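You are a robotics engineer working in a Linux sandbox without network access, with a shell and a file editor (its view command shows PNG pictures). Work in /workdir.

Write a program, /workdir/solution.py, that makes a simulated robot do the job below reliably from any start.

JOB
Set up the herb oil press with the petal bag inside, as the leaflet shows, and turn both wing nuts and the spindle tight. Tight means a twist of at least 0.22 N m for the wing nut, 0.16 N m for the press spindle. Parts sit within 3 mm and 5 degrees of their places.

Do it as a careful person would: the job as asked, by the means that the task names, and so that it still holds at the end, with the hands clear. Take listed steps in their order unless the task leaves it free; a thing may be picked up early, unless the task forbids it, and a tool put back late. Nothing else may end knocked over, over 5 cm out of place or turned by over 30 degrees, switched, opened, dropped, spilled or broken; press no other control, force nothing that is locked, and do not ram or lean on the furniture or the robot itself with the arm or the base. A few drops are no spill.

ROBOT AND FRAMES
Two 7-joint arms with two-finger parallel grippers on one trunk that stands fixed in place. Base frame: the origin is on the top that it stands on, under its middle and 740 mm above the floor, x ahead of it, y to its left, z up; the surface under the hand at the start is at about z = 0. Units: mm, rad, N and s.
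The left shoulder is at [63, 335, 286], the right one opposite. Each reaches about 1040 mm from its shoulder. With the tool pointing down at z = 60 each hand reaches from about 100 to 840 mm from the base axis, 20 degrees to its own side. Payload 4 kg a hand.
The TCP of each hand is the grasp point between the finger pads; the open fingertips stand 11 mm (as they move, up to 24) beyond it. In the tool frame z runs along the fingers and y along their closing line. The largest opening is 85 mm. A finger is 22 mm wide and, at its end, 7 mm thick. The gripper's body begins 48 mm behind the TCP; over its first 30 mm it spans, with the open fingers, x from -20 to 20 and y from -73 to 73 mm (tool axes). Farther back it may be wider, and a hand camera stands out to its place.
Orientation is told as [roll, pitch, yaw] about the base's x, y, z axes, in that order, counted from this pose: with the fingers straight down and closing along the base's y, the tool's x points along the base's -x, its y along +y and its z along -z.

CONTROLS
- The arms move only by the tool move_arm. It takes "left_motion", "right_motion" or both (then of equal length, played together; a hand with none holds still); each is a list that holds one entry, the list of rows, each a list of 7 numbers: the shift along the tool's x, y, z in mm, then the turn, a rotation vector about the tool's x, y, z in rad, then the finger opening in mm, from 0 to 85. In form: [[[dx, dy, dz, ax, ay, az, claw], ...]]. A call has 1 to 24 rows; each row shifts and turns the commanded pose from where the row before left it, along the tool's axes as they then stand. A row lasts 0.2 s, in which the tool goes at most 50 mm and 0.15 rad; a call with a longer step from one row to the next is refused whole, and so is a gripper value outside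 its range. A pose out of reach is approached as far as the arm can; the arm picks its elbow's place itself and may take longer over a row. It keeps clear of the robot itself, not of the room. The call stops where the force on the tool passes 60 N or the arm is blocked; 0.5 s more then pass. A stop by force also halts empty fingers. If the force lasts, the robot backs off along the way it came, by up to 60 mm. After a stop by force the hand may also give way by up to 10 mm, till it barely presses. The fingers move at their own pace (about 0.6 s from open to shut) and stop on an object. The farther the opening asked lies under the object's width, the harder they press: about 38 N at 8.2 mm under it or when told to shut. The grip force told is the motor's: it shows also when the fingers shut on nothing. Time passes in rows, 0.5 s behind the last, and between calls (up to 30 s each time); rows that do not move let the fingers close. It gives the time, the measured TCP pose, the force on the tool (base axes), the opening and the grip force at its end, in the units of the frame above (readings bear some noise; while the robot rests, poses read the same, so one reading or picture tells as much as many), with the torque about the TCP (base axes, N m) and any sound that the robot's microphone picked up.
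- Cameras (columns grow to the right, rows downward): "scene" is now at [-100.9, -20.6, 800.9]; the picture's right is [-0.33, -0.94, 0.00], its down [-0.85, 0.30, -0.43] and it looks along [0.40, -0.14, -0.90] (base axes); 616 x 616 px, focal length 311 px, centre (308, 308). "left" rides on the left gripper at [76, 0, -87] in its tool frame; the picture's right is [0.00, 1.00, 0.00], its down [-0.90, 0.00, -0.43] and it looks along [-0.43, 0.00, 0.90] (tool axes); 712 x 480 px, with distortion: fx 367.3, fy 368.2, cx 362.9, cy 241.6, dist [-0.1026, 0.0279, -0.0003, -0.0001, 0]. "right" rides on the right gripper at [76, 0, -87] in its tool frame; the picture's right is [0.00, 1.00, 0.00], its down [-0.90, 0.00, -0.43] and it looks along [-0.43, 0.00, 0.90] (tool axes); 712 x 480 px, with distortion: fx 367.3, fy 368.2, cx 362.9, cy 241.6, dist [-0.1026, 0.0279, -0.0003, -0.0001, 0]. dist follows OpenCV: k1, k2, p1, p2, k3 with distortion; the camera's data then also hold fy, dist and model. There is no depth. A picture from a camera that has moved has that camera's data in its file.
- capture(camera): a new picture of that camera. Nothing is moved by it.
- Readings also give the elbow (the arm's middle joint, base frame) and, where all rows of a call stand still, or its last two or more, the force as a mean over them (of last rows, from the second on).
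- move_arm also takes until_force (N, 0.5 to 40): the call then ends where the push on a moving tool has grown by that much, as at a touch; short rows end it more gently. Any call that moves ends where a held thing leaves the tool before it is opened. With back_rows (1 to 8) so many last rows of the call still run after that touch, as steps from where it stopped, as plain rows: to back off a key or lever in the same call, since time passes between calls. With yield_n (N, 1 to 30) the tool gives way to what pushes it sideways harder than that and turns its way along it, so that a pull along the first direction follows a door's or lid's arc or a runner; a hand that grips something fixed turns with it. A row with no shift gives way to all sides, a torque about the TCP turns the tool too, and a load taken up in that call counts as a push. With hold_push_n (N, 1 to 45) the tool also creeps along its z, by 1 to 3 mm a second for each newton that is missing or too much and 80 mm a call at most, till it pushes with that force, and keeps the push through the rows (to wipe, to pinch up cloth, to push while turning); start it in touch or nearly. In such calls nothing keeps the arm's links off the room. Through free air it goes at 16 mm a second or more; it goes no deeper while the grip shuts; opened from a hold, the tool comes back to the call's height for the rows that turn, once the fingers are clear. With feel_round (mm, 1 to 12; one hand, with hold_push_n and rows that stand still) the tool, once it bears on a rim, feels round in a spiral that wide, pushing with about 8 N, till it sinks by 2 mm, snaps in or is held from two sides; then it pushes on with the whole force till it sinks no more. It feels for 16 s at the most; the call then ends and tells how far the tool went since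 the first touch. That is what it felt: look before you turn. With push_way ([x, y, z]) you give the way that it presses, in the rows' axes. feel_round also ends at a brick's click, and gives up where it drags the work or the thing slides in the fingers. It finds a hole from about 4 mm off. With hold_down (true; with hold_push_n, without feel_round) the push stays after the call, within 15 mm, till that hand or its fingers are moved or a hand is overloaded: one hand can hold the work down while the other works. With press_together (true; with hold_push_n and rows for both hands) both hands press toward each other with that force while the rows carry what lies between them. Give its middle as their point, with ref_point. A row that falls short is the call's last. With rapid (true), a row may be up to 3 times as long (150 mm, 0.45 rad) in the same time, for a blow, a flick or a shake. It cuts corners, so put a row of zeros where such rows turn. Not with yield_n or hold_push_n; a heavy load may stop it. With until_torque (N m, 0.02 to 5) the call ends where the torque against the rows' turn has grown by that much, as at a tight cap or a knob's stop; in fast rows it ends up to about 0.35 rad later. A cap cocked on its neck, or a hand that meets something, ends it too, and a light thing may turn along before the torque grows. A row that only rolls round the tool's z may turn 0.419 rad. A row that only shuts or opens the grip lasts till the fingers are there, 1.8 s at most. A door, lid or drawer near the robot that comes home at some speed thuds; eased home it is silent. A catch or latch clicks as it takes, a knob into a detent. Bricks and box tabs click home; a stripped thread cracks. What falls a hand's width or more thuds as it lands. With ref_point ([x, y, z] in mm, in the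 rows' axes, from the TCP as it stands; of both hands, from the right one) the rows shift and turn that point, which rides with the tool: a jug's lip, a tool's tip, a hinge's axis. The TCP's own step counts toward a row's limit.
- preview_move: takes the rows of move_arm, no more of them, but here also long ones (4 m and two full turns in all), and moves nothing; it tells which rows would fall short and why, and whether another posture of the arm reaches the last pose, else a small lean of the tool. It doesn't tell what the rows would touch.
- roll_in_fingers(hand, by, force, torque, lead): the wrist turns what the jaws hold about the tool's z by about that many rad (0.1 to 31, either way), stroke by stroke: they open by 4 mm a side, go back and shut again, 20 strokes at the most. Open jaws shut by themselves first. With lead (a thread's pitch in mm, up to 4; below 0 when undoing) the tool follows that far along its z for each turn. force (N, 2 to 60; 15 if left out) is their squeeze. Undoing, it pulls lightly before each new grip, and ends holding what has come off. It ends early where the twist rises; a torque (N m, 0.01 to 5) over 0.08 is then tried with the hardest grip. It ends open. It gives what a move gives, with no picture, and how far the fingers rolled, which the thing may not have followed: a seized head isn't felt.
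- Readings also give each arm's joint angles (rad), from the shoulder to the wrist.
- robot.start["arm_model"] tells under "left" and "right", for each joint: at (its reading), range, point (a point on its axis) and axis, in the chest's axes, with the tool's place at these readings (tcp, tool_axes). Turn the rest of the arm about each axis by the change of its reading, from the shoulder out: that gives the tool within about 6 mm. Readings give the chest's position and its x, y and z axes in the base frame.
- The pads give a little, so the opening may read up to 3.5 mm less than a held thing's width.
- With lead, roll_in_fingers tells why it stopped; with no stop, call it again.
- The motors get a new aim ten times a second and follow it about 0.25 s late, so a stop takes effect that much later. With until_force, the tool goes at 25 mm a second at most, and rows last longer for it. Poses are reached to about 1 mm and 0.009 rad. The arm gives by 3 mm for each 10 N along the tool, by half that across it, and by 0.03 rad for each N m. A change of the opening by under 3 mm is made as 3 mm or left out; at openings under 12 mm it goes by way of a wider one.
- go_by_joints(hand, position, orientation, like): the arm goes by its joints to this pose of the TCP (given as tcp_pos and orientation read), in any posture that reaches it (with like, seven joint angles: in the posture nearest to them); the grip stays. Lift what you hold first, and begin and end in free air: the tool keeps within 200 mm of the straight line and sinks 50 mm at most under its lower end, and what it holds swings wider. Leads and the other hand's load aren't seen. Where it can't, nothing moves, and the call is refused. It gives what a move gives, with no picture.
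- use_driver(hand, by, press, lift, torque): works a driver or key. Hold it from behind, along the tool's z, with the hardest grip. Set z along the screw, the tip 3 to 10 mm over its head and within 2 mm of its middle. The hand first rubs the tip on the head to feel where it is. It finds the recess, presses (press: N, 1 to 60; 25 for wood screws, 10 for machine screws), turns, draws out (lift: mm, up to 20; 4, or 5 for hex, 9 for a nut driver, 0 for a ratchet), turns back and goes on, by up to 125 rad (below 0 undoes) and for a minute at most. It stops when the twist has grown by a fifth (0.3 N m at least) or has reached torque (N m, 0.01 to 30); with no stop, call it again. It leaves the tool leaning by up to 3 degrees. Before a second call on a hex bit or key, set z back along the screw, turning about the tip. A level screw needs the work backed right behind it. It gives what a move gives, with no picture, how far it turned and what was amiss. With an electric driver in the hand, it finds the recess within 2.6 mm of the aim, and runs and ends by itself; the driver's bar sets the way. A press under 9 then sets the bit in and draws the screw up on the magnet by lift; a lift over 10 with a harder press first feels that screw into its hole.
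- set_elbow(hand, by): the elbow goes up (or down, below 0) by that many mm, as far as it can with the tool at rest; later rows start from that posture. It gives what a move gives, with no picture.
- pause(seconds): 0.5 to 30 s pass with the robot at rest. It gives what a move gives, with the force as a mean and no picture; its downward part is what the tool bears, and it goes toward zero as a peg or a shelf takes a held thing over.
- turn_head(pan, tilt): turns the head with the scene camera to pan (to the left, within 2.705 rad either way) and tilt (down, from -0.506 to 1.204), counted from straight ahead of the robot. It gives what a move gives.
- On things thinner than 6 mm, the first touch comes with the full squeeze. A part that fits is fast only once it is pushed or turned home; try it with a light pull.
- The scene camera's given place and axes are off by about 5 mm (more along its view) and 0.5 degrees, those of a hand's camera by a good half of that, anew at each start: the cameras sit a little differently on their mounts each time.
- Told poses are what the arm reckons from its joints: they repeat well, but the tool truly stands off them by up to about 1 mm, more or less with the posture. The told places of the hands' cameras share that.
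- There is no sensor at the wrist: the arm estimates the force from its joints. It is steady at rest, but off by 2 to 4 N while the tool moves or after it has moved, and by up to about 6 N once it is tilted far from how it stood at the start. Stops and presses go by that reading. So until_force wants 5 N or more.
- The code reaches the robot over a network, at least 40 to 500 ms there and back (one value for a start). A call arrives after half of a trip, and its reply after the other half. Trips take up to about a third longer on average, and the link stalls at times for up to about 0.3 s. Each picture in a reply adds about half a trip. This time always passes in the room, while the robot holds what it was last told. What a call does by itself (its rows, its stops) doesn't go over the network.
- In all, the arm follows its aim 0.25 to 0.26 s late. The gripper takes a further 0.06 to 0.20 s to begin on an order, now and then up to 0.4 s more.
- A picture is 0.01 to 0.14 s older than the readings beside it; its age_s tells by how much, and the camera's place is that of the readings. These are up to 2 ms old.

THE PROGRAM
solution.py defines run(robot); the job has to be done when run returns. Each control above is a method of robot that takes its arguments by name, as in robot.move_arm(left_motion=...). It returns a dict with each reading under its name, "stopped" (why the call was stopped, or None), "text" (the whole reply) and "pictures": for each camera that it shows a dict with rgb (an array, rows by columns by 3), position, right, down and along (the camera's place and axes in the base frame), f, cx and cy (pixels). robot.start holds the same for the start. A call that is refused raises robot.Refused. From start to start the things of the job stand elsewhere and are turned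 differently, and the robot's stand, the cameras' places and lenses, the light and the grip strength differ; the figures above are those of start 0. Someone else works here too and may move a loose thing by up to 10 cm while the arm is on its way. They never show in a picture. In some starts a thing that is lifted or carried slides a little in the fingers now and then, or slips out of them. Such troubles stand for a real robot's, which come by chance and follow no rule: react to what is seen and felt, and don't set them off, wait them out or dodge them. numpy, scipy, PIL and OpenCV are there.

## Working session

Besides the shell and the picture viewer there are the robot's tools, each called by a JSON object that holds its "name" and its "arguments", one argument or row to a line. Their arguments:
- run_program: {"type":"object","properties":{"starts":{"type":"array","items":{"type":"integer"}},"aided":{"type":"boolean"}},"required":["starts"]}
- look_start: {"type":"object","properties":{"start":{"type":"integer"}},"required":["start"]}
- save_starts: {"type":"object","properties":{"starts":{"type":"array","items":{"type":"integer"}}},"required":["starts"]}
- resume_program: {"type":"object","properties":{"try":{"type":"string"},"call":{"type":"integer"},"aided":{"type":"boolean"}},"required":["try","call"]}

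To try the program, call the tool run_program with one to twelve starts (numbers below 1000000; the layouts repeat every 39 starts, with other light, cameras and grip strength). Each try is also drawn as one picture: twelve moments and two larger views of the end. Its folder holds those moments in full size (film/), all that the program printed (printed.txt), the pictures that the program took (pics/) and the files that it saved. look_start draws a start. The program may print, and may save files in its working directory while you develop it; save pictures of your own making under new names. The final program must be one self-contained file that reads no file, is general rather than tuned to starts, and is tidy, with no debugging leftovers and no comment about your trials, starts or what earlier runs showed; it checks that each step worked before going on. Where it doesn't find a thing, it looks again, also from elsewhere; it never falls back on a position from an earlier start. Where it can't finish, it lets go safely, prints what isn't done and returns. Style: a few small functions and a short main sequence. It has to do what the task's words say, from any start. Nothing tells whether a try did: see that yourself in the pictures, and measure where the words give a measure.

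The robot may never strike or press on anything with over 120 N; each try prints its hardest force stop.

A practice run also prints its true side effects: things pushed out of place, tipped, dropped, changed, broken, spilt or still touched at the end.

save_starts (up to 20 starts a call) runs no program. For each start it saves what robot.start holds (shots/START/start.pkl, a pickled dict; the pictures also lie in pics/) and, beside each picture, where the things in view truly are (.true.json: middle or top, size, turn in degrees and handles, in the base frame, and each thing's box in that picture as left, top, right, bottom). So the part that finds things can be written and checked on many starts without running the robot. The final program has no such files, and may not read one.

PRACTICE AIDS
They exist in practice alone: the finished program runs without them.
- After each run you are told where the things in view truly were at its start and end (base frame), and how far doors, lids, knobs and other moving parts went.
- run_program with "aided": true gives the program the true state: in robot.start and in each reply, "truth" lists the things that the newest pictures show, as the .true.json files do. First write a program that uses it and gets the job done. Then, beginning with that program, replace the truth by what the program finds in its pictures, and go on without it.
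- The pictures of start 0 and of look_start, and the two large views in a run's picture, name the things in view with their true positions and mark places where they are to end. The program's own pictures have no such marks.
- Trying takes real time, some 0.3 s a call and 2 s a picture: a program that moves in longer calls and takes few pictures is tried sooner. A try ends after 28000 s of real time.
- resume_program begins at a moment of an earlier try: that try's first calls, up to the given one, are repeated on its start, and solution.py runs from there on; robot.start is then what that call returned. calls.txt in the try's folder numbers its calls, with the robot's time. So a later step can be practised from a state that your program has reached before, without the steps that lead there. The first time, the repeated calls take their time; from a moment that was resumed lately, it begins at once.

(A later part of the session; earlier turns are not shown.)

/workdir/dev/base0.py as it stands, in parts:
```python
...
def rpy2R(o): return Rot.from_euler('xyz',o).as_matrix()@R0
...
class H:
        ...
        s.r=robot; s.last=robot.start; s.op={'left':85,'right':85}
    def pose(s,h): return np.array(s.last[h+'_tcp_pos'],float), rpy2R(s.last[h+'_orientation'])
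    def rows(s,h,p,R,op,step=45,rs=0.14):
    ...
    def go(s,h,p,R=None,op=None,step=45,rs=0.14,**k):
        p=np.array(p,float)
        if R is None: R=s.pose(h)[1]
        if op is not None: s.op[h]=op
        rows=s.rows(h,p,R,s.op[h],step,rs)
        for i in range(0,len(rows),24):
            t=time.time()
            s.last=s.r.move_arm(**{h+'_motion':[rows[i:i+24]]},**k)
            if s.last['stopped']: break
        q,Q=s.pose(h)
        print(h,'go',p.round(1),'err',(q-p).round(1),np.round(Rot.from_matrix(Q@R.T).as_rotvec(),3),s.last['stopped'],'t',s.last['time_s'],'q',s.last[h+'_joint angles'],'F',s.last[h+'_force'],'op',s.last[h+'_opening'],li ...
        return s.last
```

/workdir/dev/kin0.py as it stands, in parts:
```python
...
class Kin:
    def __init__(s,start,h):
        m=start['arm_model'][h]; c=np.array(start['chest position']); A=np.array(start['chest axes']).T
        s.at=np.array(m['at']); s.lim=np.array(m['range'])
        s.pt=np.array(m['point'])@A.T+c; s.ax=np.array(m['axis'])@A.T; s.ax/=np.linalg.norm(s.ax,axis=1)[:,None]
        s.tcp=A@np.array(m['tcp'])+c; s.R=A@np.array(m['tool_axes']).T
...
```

View /workdir/v/a.png

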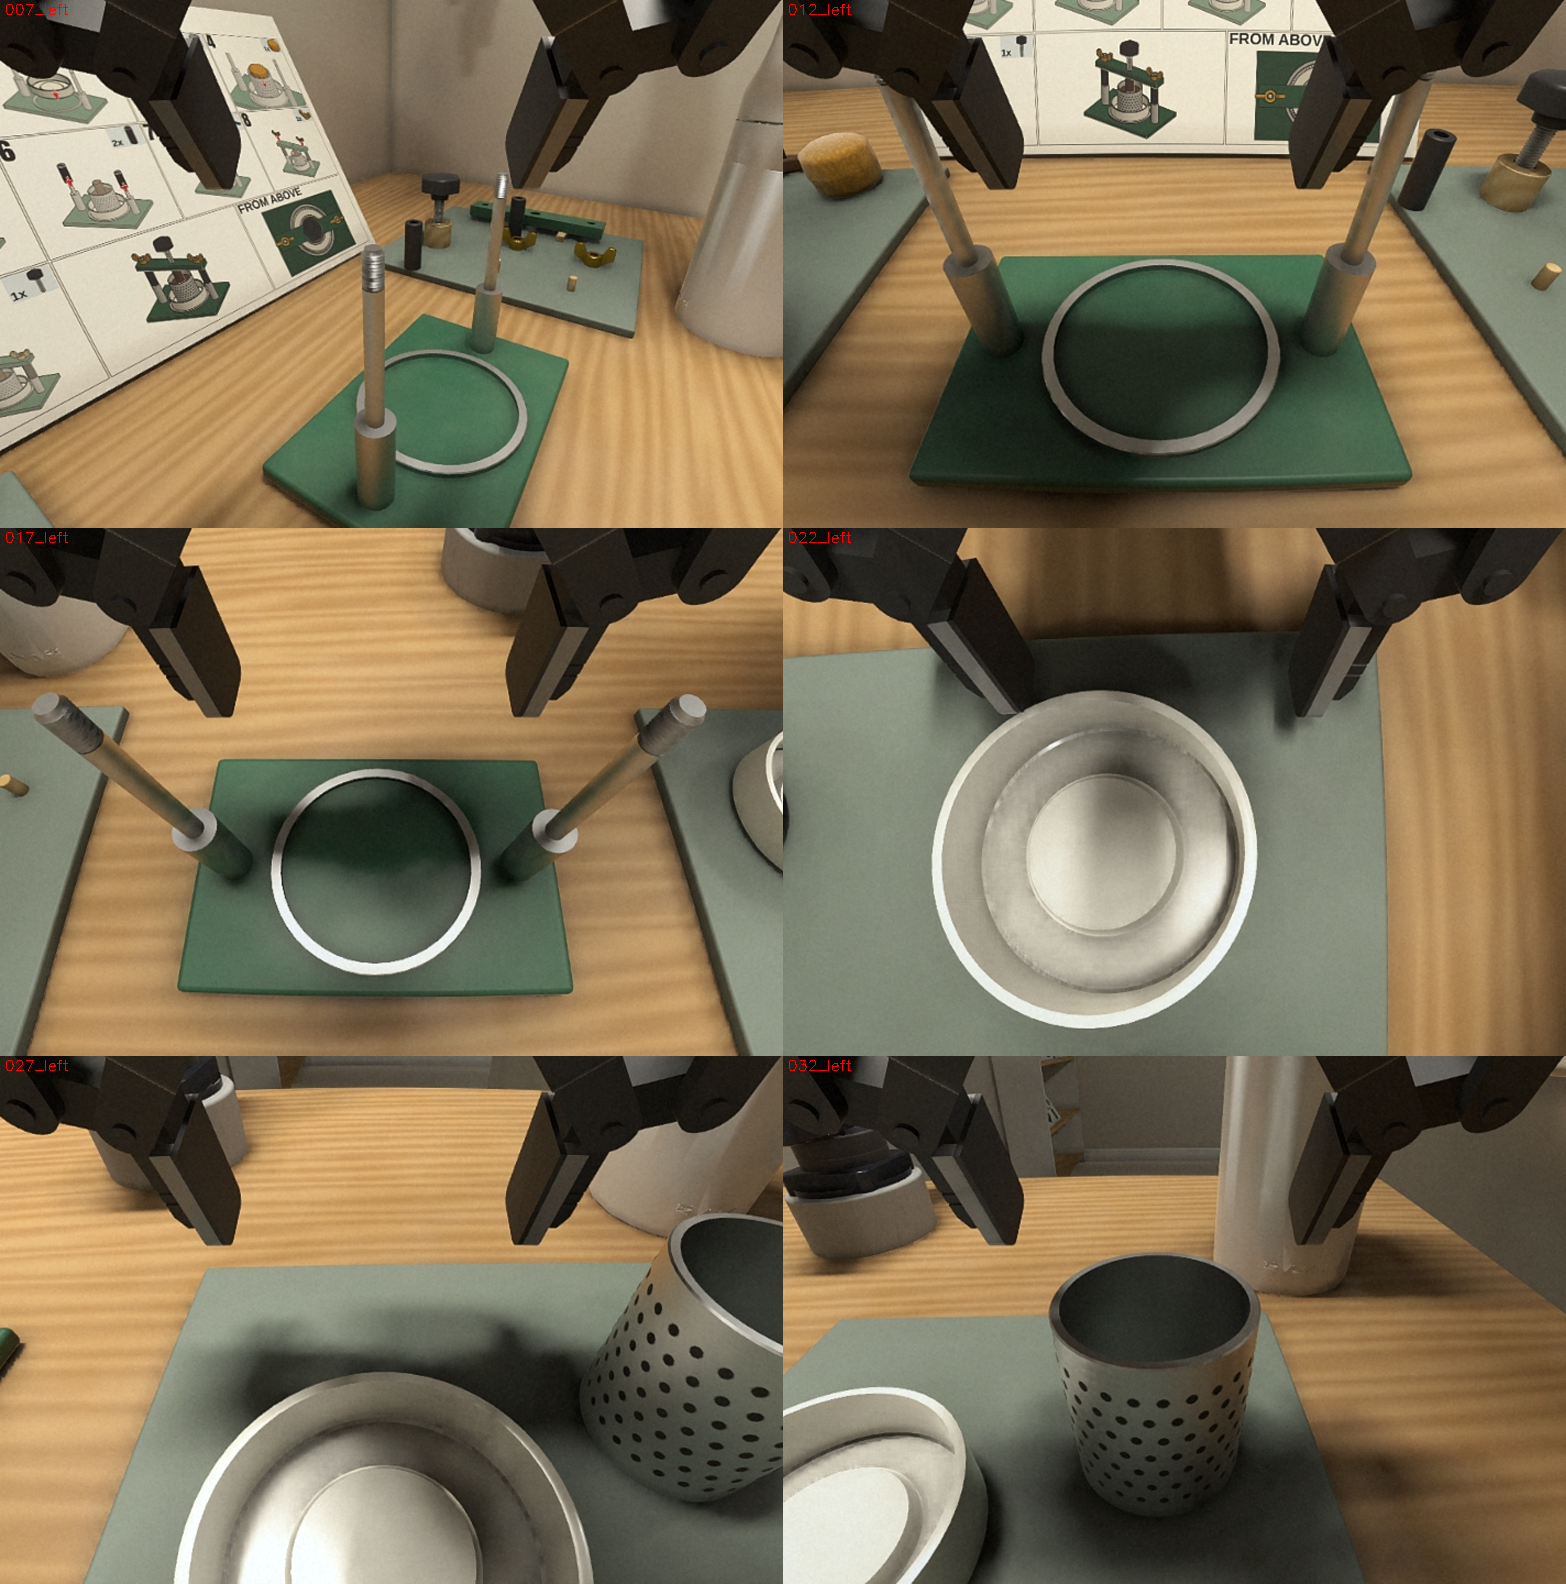

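View /workdir/v/b.png

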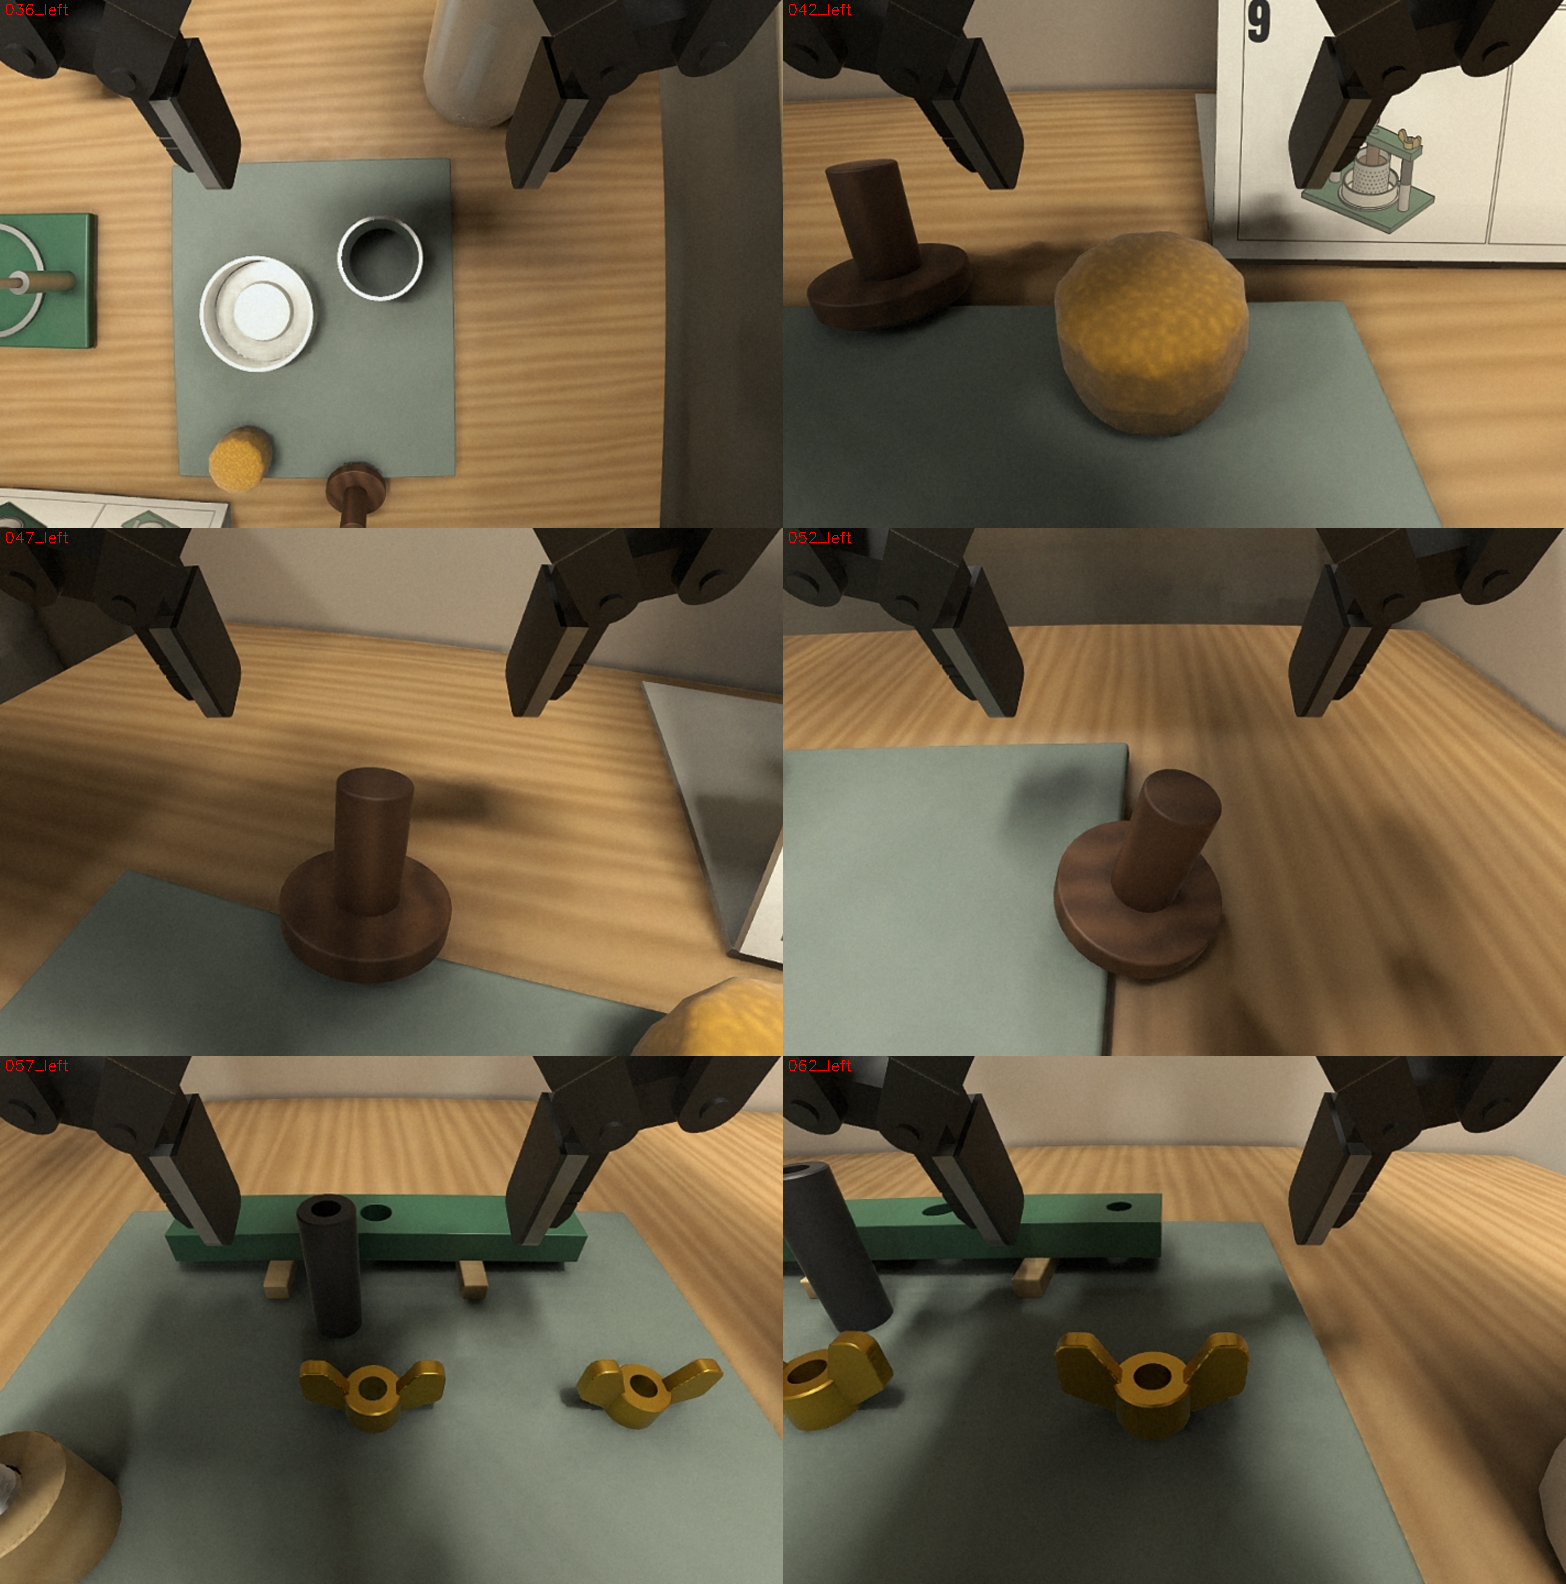

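View /workdir/v/c.png

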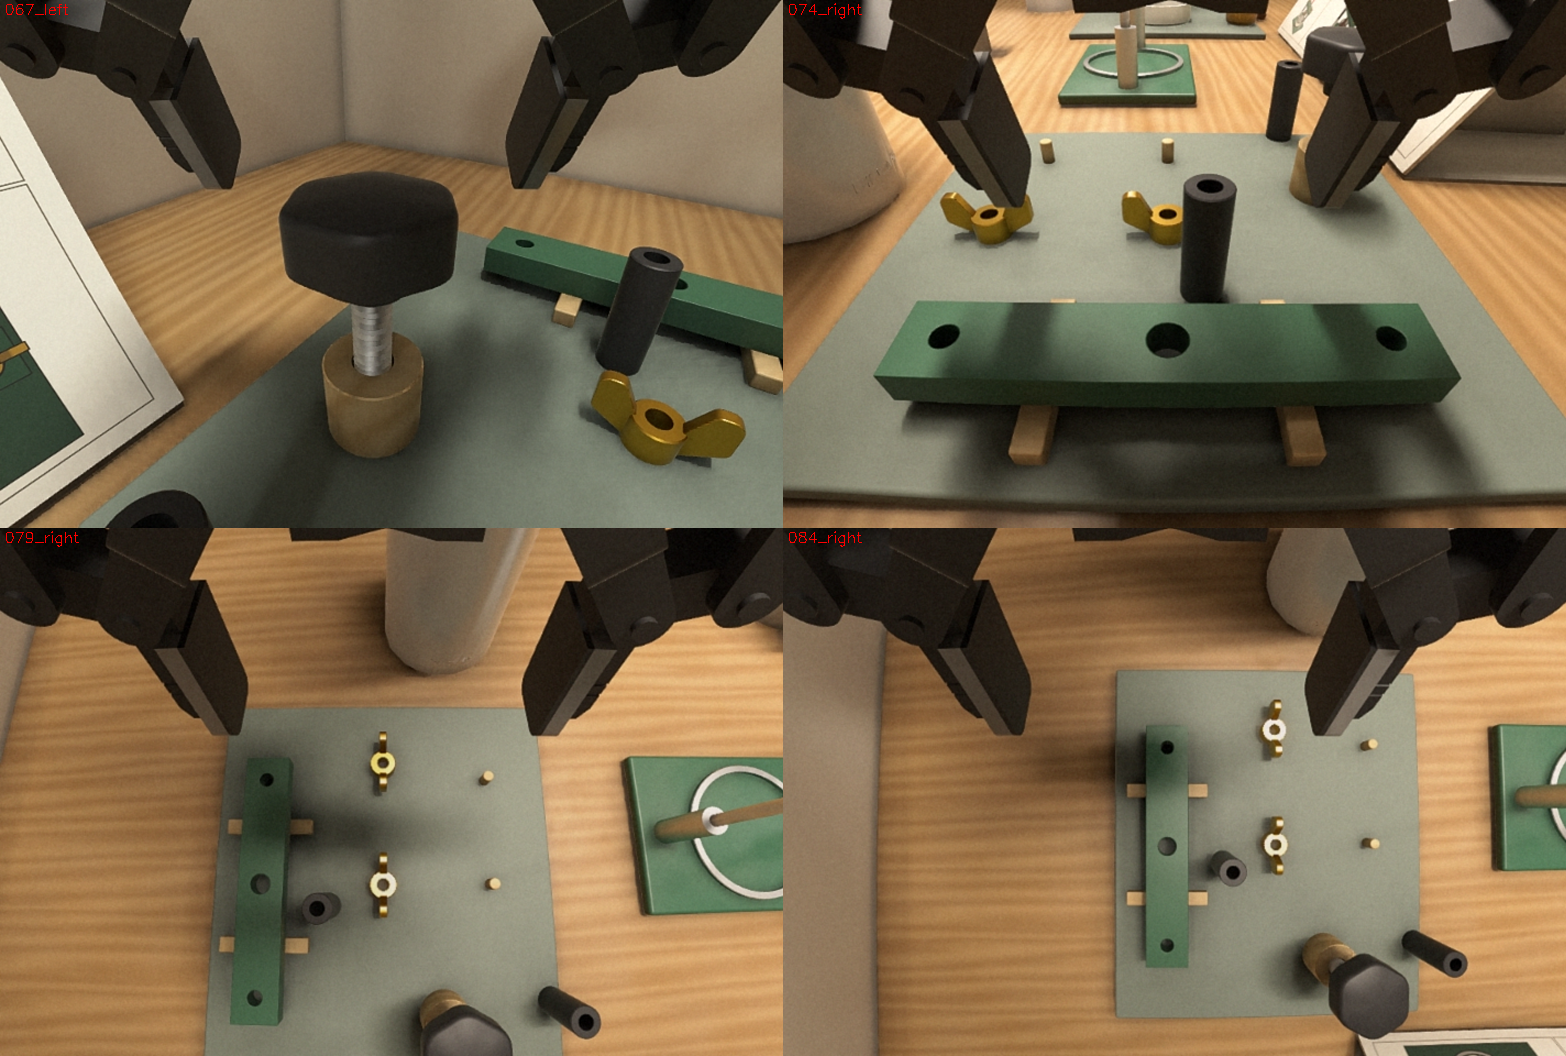

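View /workdir/v/d.png

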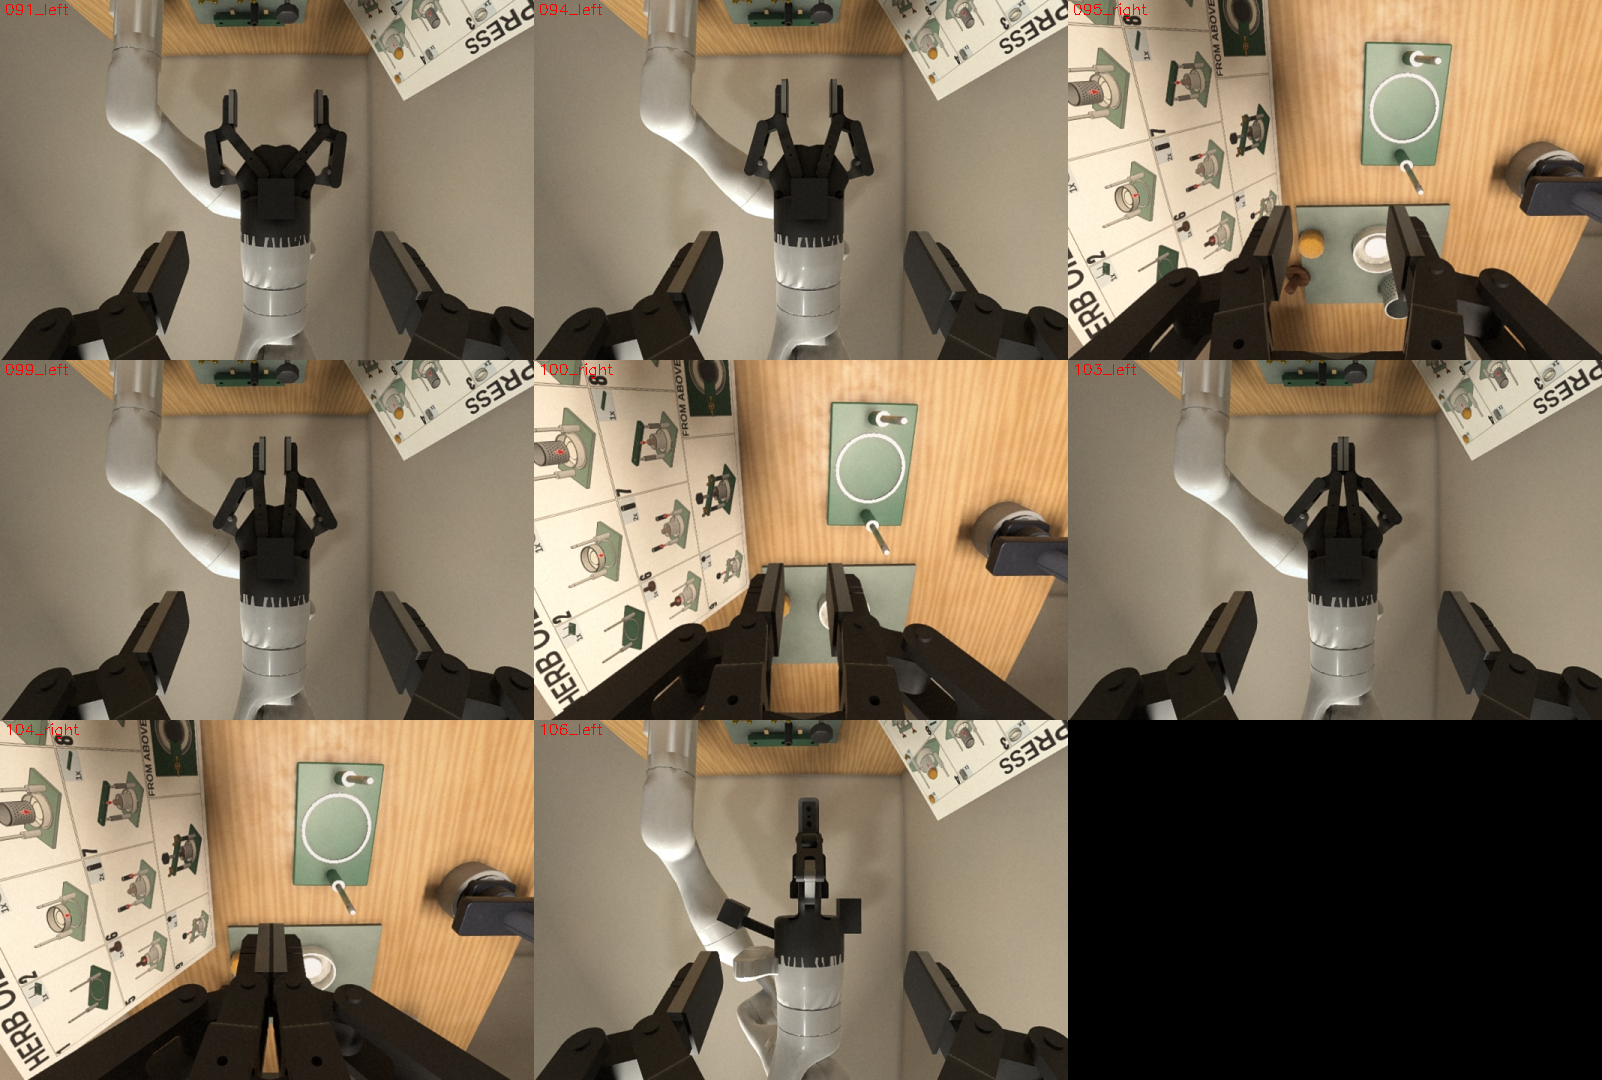

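```bash
cd /workdir
cat > /tmp/t.py <<'E'
import sys,pickle; sys.path.insert(0,'dev')
from base0 import *
np.set_printoptions(precision=2,suppress=True,linewidth=200)
ims=[]
for S in range(39):
  st=pickle.load(open(f'shots/{S}/start.pkl','rb'))
  if S<10:
   for h in ('left','right'):
    p=st['pictures'][h]; R=rpy2R(st[h+'_orientation'])
    print(S,h,R.T@(p['position']-st[h+'_tcp_pos']),R.T@p['along'],R.T@p['right'],p['f'],p.get('fy'),p['cx'],p['cy'],p.get('dist'),p['rgb'].shape,st[h+'_opening'],st[h+'_tcp_pos'])
  p=st['pictures']['scene']
  if S<4: print(p['position'],p['f'],p['rgb'].shape,list(p))
  X,Y=np.meshgrid(np.arange(1000,-300,-8.),np.arange(1000,-1000,-8.),indexing='ij')
  d=np.stack([X,Y,X*0],-1)-p['position']; z=d@p['along']
  o=cv2.remap(p['rgb'],(d@p['right']/z*p['f']+p['cx']).astype('f4'),(d@p['down']/z*p['f']+p['cy']).astype('f4'),1)[...,::-1].copy()
  for x in (500,700): o[(1000-x)//8,::3]=(255,0,0)
  for y in (-800,-700,-600,600,700): o[::3,(1000-y)//8]=(255,0,0)
  cv2.putText(o,str(S),(2,14),0,.5,(0,0,255),2); ims.append(o)
ims=[ims[i] for i in (0,1,2,3,4,7,9,10,11,12,17,22,23,26,27,30,35,38)]
cv2.imwrite('v/a.png',np.vstack([np.hstack(ims[i:i+6]) for i in range(0,18,6)]))
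E
python3 /tmp/t.py
```

```text
0 left [ 76.9   0.3 -86.7] [-0.43  0.    0.9 ] [-0.  1. -0.] 367.3 368.2 362.9 241.6 [-0.1   0.03 -0.   -0.    0.  ] (480, 712, 3) 85.0 [542.4, -32.6, 284.2]
0 right [ 77.    0.9 -86.3] [-0.43  0.    0.9 ] [-0.  1. -0.] 367.3 368.2 362.9 241.6 [-0.1   0.03 -0.   -0.    0.  ] (480, 712, 3) 85.0 [437.8, -480.9, 294.0]
[-100.9  -20.6  800.9] 311.1 (616, 616, 3) ['position', 'right', 'down', 'along', 'f', 'cx', 'cy', 'age_s', 'rgb']
1 left [ 76.1   -0.15 -86.4 ] [-0.43  0.    0.9 ] [ 0.  1. -0.] 367.3 368.2 362.9 241.6 [-0.1   0.03 -0.   -0.    0.  ] (480, 712, 3) 85.2 [443.1, 123.4, 277.3]
1 right [ 75.6  -0.7 -86. ] [-0.43  0.    0.9 ] [-0.  1. -0.] 367.3 368.2 362.9 241.6 [-0.1   0.03 -0.   -0.    0.  ] (480, 712, 3) 85.2 [426.1, -172.6, 351.1]
[-94.8  -1.1 803.2] 244.4 (616, 616, 3) ['position', 'right', 'down', 'along', 'f', 'cx', 'cy', 'age_s', 'rgb']
2 left [ 76.8   0.3 -86.5] [-0.43  0.    0.9 ] [-0.  1. -0.] 367.3 368.2 362.9 241.6 [-0.1   0.03 -0.   -0.    0.  ] (480, 712, 3) 85.1 [543.6, -8.8, 301.7]
2 right [ 78.72   0.04 -85.08] [-0.43  0.    0.9 ] [-0.  1. -0.] 367.3 368.2 362.9 241.6 [-0.1   0.03 -0.   -0.    0.  ] (480, 712, 3) 85.1 [448.7, -572.6, 311.9]
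[-98.4 -13.8 801.3] 263.0 (616, 616, 3) ['position', 'right', 'down', 'along', 'f', 'cx', 'cy', 'age_s', 'rgb']
3 left [ 75.7   -0.25 -86.7 ] [-0.43  0.    0.9 ] [ 0.  1. -0.] 367.3 368.2 362.9 241.6 [-0.1   0.03 -0.   -0.    0.  ] (480, 712, 3) 85.1 [443.9, 117.5, 281.7]
3 right [ 75.8   -0.55 -86.1 ] [-0.43  0.    0.9 ] [ 0.  1. -0.] 367.3 368.2 362.9 241.6 [-0.1   0.03 -0.   -0.    0.  ] (480, 712, 3) 85.1 [451.1, -303.5, 329.9]
[-100.3   -2.   798.6] 281.0 (616, 616, 3) ['position', 'right', 'down', 'along', 'f', 'cx', 'cy', 'age_s', 'rgb']
4 left [ 76.    -0.25 -86.7 ] [-0.43  0.    0.9 ] [ 0.  1. -0.] 367.3 368.2 362.9 241.6 [-0.1   0.03 -0.   -0.    0.  ] (480, 712, 3) 85.1 [542.5, -27.5, 304.3]
4 right [ 75.3    0.03 -84.9 ] [-0.43  0.    0.9 ] [-0.  1. -0.] 367.3 368.2 362.9 241.6 [-0.1   0.03 -0.   -0.    0.  ] (480, 712, 3) 85.1 [460.9, -595.1, 253.6]
5 left [ 75.8   0.5 -86.9] [-0.43 -0.    0.9 ] [0. 1. 0.] 367.3 368.2 362.9 241.6 [-0.1   0.03 -0.   -0.    0.  ] (480, 712, 3) 85.1 [372.3, -53.6, 255.4]
5 right [ 75.6   -0.25 -85.9 ] [-0.43  0.    0.9 ] [0. 1. 0.] 367.3 368.2 362.9 241.6 [-0.1   0.03 -0.   -0.    0.  ] (480, 712, 3) 85.1 [435.3, -537.4, 318.9]
6 left [ 76.77  -0.28 -86.75] [-0.43 -0.    0.9 ] [-0.  1.  0.] 367.3 368.2 362.9 241.6 [-0.1   0.03 -0.   -0.    0.  ] (480, 712, 3) 85.1 [372.7, -46.6, 344.0]
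6 right [ 77.6   -0.36 -85.9 ] [-0.43  0.    0.9 ] [-0.  1. -0.] 367.3 368.2 362.9 241.6 [-0.1   0.03 -0.   -0.    0.  ] (480, 712, 3) 85.1 [386.0, -541.2, 345.0]
7 left [ 76.7  -0.5 -86.5] [-0.43  0.    0.9 ] [0. 1. 0.] 367.3 368.2 362.9 241.6 [-0.1   0.03 -0.   -0.    0.  ] (480, 712, 3) 85.3 [536.1, 90.4, 253.9]
7 right [ 76.5  -0.6 -86.2] [-0.43 -0.    0.9 ] [0. 1. 0.] 367.3 368.2 362.9 241.6 [-0.1   0.03 -0.   -0.    0.  ] (480, 712, 3) 85.3 [498.5, -330.7, 246.4]
8 left [ 75.7   0.  -86.8] [-0.43  0.    0.9 ] [-0.  1. -0.] 367.3 368.2 362.9 241.6 [-0.1   0.03 -0.   -0.    0.  ] (480, 712, 3) 85.1 [543.2, -1.3, 284.2]
8 right [ 75.26  -0.23 -86.3 ] [-0.43  0.    0.9 ] [-0.  1. -0.] 367.3 368.2 362.9 241.6 [-0.1   0.03 -0.   -0.    0.  ] (480, 712, 3) 85.1 [352.4, -518.5, 342.1]
9 left [ 76.3   0.5 -86.6] [-0.43 -0.    0.9 ] [0. 1. 0.] 367.3 368.2 362.9 241.6 [-0.1   0.03 -0.   -0.    0.  ] (480, 712, 3) 85.2 [399.4, 228.4, 350.6]
9 right [ 75.6   0.3 -86.1] [-0.43  0.    0.9 ] [0. 1. 0.] 367.3 368.2 362.9 241.6 [-0.1   0.03 -0.   -0.    0.  ] (480, 712, 3) 85.2 [452.6, -81.2, 291.4]
```

View /workdir/v/a.png

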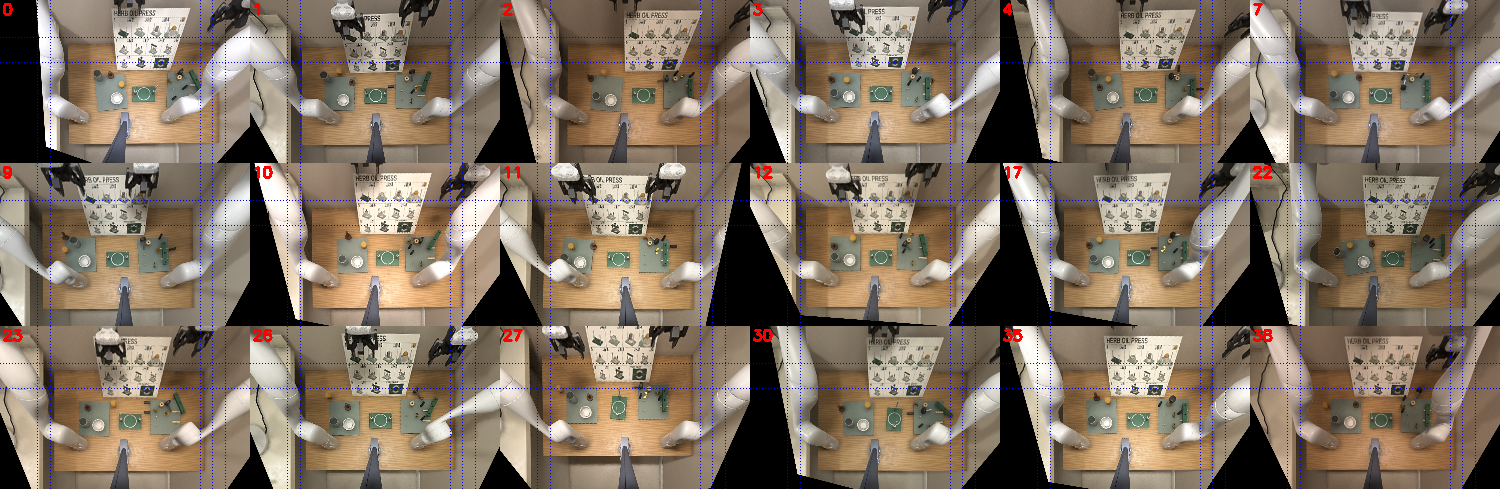

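```bash
cd /workdir
mkdir -p src; cat > dev/geo.py <<'E'
"""dev: measure shapes with edge fits"""
import numpy as np, cv2, json, glob
from scipy.optimize import least_squares
from scipy.spatial.transform import Rotation as Rot
def rotm(v): return cv2.Rodrigues(np.asarray(v,float))[0]
class V:
    def __init__(s,f):
        s.d=json.load(open(f[:-4]+'.json')); s.bgr=cv2.imread(f); s.im=cv2.GaussianBlur(s.bgr.astype('f4'),(0,0),.7)
        s.hand='left' if 'left' in f else 'right'; s.name=f
        s.R=np.array([s.d['right'],s.d['down'],s.d['along']]).T; u,_,vt=np.linalg.svd(s.R); s.R=u@vt; s.p=np.array(s.d['position'])
    def cam(s,c): return s.p+s.R@c[:3], s.R@rotm(c[3:]/100)
    def proj(s,P,c):
        p,R=s.cam(c); q=(P-p)@R; x=q[:,0]/q[:,2]; y=q[:,1]/q[:,2]; k1,k2,p1,p2,k3=s.d['dist']; r=x*x+y*y; g=1+k1*r+k2*r*r
        return np.c_[(x*g+2*p1*x*y+p2*(r+2*x*x))*s.d['f']+s.d['cx'],(y*g+p1*(r+2*y*y)+2*p2*x*y)*s.d['fy']+s.d['cy']]
    def ray(s,uv,c):
        K=np.array([[s.d['f'],0,s.d['cx']],[0,s.d['fy'],s.d['cy']],[0,0,1]]); n=cv2.undistortPoints(np.array(uv,float).reshape(-1,1,2),K,np.array(s.d['dist'],float))[:,0]
        p,R=s.cam(c); return p,np.c_[n,np.ones(len(n))]@R.T
def circle(c,r,n=60,ax=None):
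    a=np.arange(n)*2*np.pi/n; P=np.c_[np.cos(a),np.sin(a),0*a]; T=np.c_[-np.sin(a),np.cos(a),0*a]
    if ax is not None: P=P@ax.T;T=T@ax.T
    return np.array(c)+r*P,T
def line(a,b,n=12):
    a=np.array(a,float);b=np.array(b,float);t=(np.arange(n)+.5)/n
    return a+t[:,None]*(b-a),np.tile((b-a)/np.linalg.norm(b-a),(n,1))
def sides(c,r,z0,z1,eye,n=10):
    d=eye[:2]-np.array(c[:2]); L=np.linalg.norm(d); a=np.arctan2(d[1],d[0]); b=np.arccos(min(1,r/L)); o=[]
    for s in (1,-1):
        x,y=np.array(c[:2])+r*np.array([np.cos(a+s*b),np.sin(a+s*b)]); o.append(line([x,y,z0],[x,y,z1],n))
    return o
def fit(model,x0,views,names,fixed=(),sched=(8,6,4,3,2,2)):
    """model(params,view)->list of (P,T)"""
    free=[k for k in x0 if k not in fixed]; x=dict(x0)
    def cc(x,v): return np.array([x[f'{v.hand[0]}{i}'] for i in range(6)])
    def pts(x,v):
        l=model(x,v,v.cam(cc(x,v))[0]); P=np.vstack([a for a,b in l]);T=np.vstack([b for a,b in l]); uv=v.proj(P,cc(x,v)); t=v.proj(P+.1*T,cc(x,v))-uv
        t/=np.linalg.norm(t,axis=1)[:,None]+1e-9; return uv,np.c_[t[:,1],-t[:,0]]
    for L in sched:
        obs=[]
        for v in views:
            uv,n=pts(x,v); d=np.arange(-L-1,L+1.01,.25); S=(uv[:,None]+n[:,None]*d[None,:,None]).astype('f4')
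            pr=cv2.remap(v.im,S[...,0],S[...,1],cv2.INTER_CUBIC); g=np.linalg.norm(pr[:,4:]-pr[:,:-4],axis=2); dd=d[2:-2]
            k=(g*np.exp(-.5*(dd/L)**2)).argmax(1); m=g[np.arange(len(k)),k]
            for _ in range(4):
                kk=np.clip(k[:,None]+np.array([-1,0,1]),0,len(dd)-1); k=kk[np.arange(len(k)),np.take_along_axis(g,kk,1).argmax(1)]
            w=np.clip((m-4)/15,0,1)*(uv>3).all(1)*(uv<[708,476]).all(1)*(np.abs(dd[k])<L)
            obs.append((uv+n*dd[k][:,None],n,w))
        def res(z):
            y=dict(x);y.update(zip(free,z))
            return np.concatenate([w*((pts(y,v)[0]-o)*n).sum(1) for v,(o,n,w) in zip(views,obs)]+[[(y[k]-x0[k])*.1 for k in free]])
        r=least_squares(res,[x[k] for k in free],loss='cauchy',f_scale=L/5,max_nfev=12); x.update(zip(free,r.x))
    e=np.abs(r.fun[r.fun!=0]); print('median',np.median(e).round(2),{k:round(float(x[k]),2) for k in free})
    return x,[pts(x,v)[0] for v in views]
def show(views,uvs,out,size=500,cols=3):
    ims=[]
    for v,uv in zip(views,uvs):
        ok=(uv>0).all(1)&(uv<[712,480]).all(1); u=uv[ok] if ok.any() else np.array([[300,200.]])
        c=(u.min(0)+u.max(0))/2; h=(u.max(0)-u.min(0)).max()/2+15; s=size/2/h
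        M=np.array([[-s,0,size/2+s*c[0]],[0,-s,size/2+s*c[1]]]); im=cv2.warpAffine(v.bgr,M,(size,size),flags=cv2.INTER_CUBIC)
        im=(255*(im/255.)**.7).astype('u1')
        for p in u@M[:,:2].T+M[:,2]: cv2.circle(im,(int(p[0]*4),int(p[1]*4)),4,(255,0,255),-1,cv2.LINE_AA,2)
        ims.append(im)
    while len(ims)%cols: ims.append(ims[0]*0)
    cv2.imwrite(out,np.vstack([np.hstack(ims[i:i+cols]) for i in range(0,len(ims),cols)]))
def VV(*l): return [V(glob.glob(f'runs/{a}_start35/pics/{b}_*.png')[0]) for a,b in (s.split('/') for s in l)]
E
cat > /tmp/t.py <<'E'
import sys; sys.path.insert(0,'dev')
from geo import *
import pickle
x={f'{h}{i}':0. for h in 'lr' for i in range(6)}
x.update(bx=238,by=-98,h=10,ri=46.5,ro=50.5,zr=13,D=72,zs=60,rs=9,rp=4,zt=140,rt=3.2,sw=0.)
def base(x,v,eye):
    c=np.array([x['bx'],x['by'],0]); o=[circle(c+[0,0,x['zr']],x['ro']),circle(c+[0,0,x['zr']],x['ri'])]
    for s in (1,-1):
        q=c+[s*x['sw'],s*x['D'],0]; o+=sides(q,x['rs'],x['h']+3,x['zs'],eye)+sides(q,x['rp'],x['zs']+10,125,eye)+[circle(q+[0,0,x['zs']],x['rs'],24),circle(q+[0,0,x['zt']],x['rt'],16)]
    K=[c+[a*60,b*90,x['h']] for a,b in ((1,1),(1,-1),(-1,-1),(-1,1))]
    return o+[line(K[i],K[i-1]) for i in range(4)]
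vs=VV('004/017','004/020','005/007','005/012','005/017','005/036')
x1,uv=fit(base,x,vs,None,fixed=['r%d'%i for i in range(6)]+['zt'],sched=(14,10,8,6,4,3,2,2))
pickle.dump(x1,open('/tmp/x1.pkl','wb'))
show(vs,uv,'v/a.png')
E
time python3 /tmp/t.py
```

```text
median 0.25 {'l0': -3.19, 'l1': -2.95, 'l2': -4.12, 'l3': -0.03, 'l4': 0.03, 'l5': -0.16, 'bx': 237.59, 'by': -98.17, 'h': 9.63, 'ri': 49.22, 'ro': 49.27, 'zr': 11.71, 'D': 70.32, 'zs': 60.05, 'rs': 9.03, 'rp': 3.97, 'rt': 2.99, 'sw': -0.0}
real	0m6.085s
user	0m10.840s
sys	0m0.172s
```

View /workdir/v/a.png

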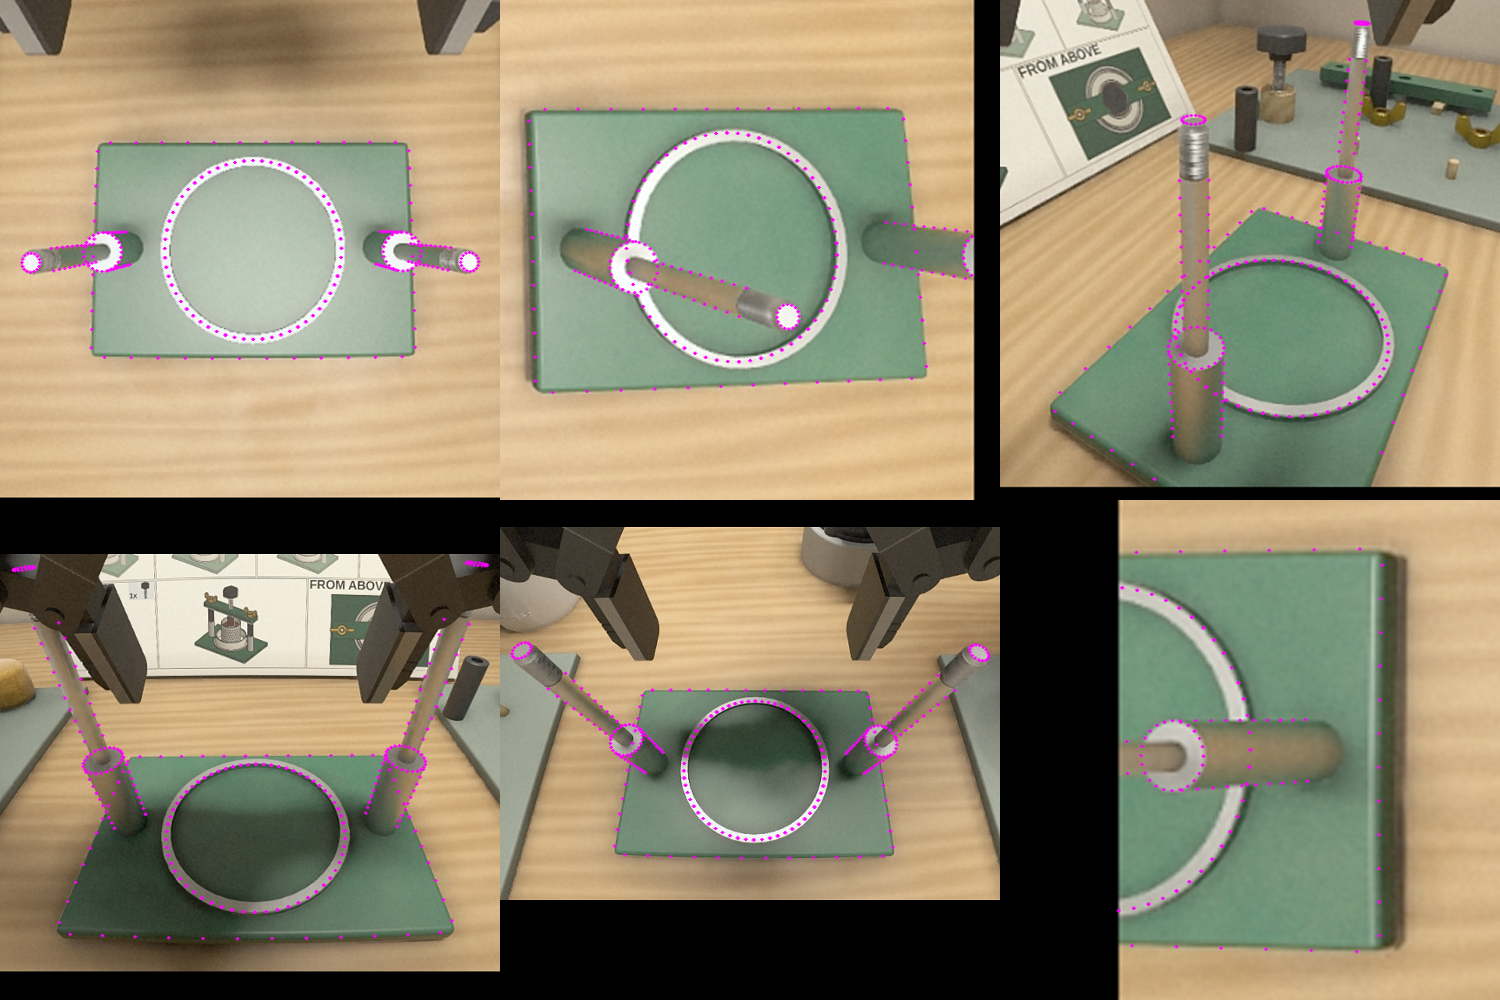

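```bash
cd /workdir; cat > /tmp/t.py <<'E'
import sys; sys.path.insert(0,'dev')
from geo import *
import pickle
x=pickle.load(open('/tmp/x1.pkl','rb')); x.update(ri=47,ro=51.5,zr=13,D=70,h=11)
def base(x,v,eye):
    c=np.array([x['bx'],x['by'],0]); o=[circle(c+[0,0,x['zr']],x['ro']),circle(c+[0,0,x['zr']],x['ri'])]
    for s in (1,-1):
        q=c+[s*x['sw'],s*x['D'],0]; o+=sides(q,x['rs'],x['h']+3,x['zs'],eye)+sides(q,x['rp'],x['zs']+10,125,eye)+[circle(q+[0,0,x['zs']],x['rs'],24),circle(q+[0,0,x['zt']],x['rt'],16)]
    return o
vs=VV('004/017','004/020','005/007','005/012','005/017','005/036')
x1,uv=fit(base,x,vs,None,fixed=['r%d'%i for i in range(6)]+['zt','h'],sched=(3,3,2,2,2))
cam={k:x1[k] for k in x1 if len(k)==2 and k[1].isdigit()}; pickle.dump(cam,open('/tmp/cam.pkl','wb'))
C=list(cam); VS=[];UV=[]
def go(m,p,vs,fixed=(),sched=(6,4,3,2,2)):
    y,uv=fit(m,{**cam,**p},vs,None,fixed=C+list(fixed),sched=sched); VS.extend(vs);UV.extend(uv)
def plate(x,v,eye):
    c=np.array([x['bx'],x['by'],0]);K=[c+[a*x['w'],b*x['l'],x['h']] for a,b in ((1,1),(1,-1),(-1,-1),(-1,1))]
    return [line(K[i],K[i-1]) for i in range(4)]
go(plate,dict(bx=x1['bx'],by=x1['by'],w=60,l=90,h=10),VV('005/012','004/020'),['w','l'],(3,2))
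def dish(x,v,eye):
    c=np.array([x['x'],x['y'],9]); return [circle(c+[0,0,x['h']],x['ro']),circle(c+[0,0,x['h']],x['ri']),circle(c+[0,0,x['hb']],x['rb'])]
go(dish,dict(x=212,y=147,h=26,ro=45,ri=42.5,hb=8,rb=23),VV('004/020','004/017'),['h'],(3,2,2))
go(dish,dict(x=262,y=150,h=26,ro=45,ri=42.5,hb=8,rb=23),VV('005/027','005/036'),['h'],(5,3,2,2))
def cyl(x,v,eye):
    c=np.array([x['x'],x['y'],9]); return [circle(c+[0,0,x['h']],x['ro']),circle(c+[0,0,x['h']],x['ri'])]+sides(c,x['ro'],9,73,eye)
go(cyl,dict(x=220,y=247,h=64,ro=29,ri=26),VV('005/032','005/036','004/020'),['h'],(4,3,2,2))
def sl(x,v,eye):
    c=np.array([x['x'],x['y'],9]); return [circle(c+[0,0,x['h']],x['ro'],24),circle(c+[0,0,x['h']],x['ri'],24)]+sides(c,x['ro'],9,59,eye)
go(sl,dict(x=287,y=-416,h=50,ro=9,ri=4.6),VV('005/057','005/067'),['h'],(4,3,2,2))
def hub(x,v,eye):
    c=np.array([x['x'],x['y'],9]); return [circle(c+[0,0,x['h']],x['ri'],24)]+sides(c,x['ro'],9,14,eye)
go(hub,dict(x=273,y=-378,h=11,ro=9,ri=4),VV('005/057','005/067','005/062','004/017'),[],(5,3,2,2))
show(VS,UV,'v/a.png',size=390,cols=4)
E
time python3 /tmp/t.py
```

```text
median 0.25 {'l0': -3.27, 'l1': -3.34, 'l2': -3.84, 'l3': -0.17, 'l4': 0.12, 'l5': -0.18, 'bx': 237.58, 'by': -98.07, 'ri': 46.03, 'ro': 50.81, 'zr': 15.01, 'D': 70.28, 'zs': 59.79, 'rs': 9.02, 'rp': 3.96, 'rt': 2.83, 'sw': -0.01}
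median 0.09 {'bx': 237.73, 'by': -98.05, 'h': 9.34}
median 0.02 {'x': 211.33, 'y': 147.33, 'ro': 45.06, 'ri': 41.82, 'hb': 9.87, 'rb': 23.01}
median 0.26 {'x': 261.79, 'y': 150.14, 'ro': 44.85, 'ri': 41.75, 'hb': 8.79, 'rb': 23.24}
median 0.26 {'x': 219.36, 'y': 247.51, 'ro': 28.6, 'ri': 26.03}
median 0.27 {'x': 286.7, 'y': -415.26, 'ro': 8.82, 'ri': 4.44}
median 0.22 {'x': 272.76, 'y': -377.71, 'h': 12.02, 'ro': 8.88, 'ri': 4.28}
real	0m3.532s
user	0m5.922s
sys	0m0.124s
```

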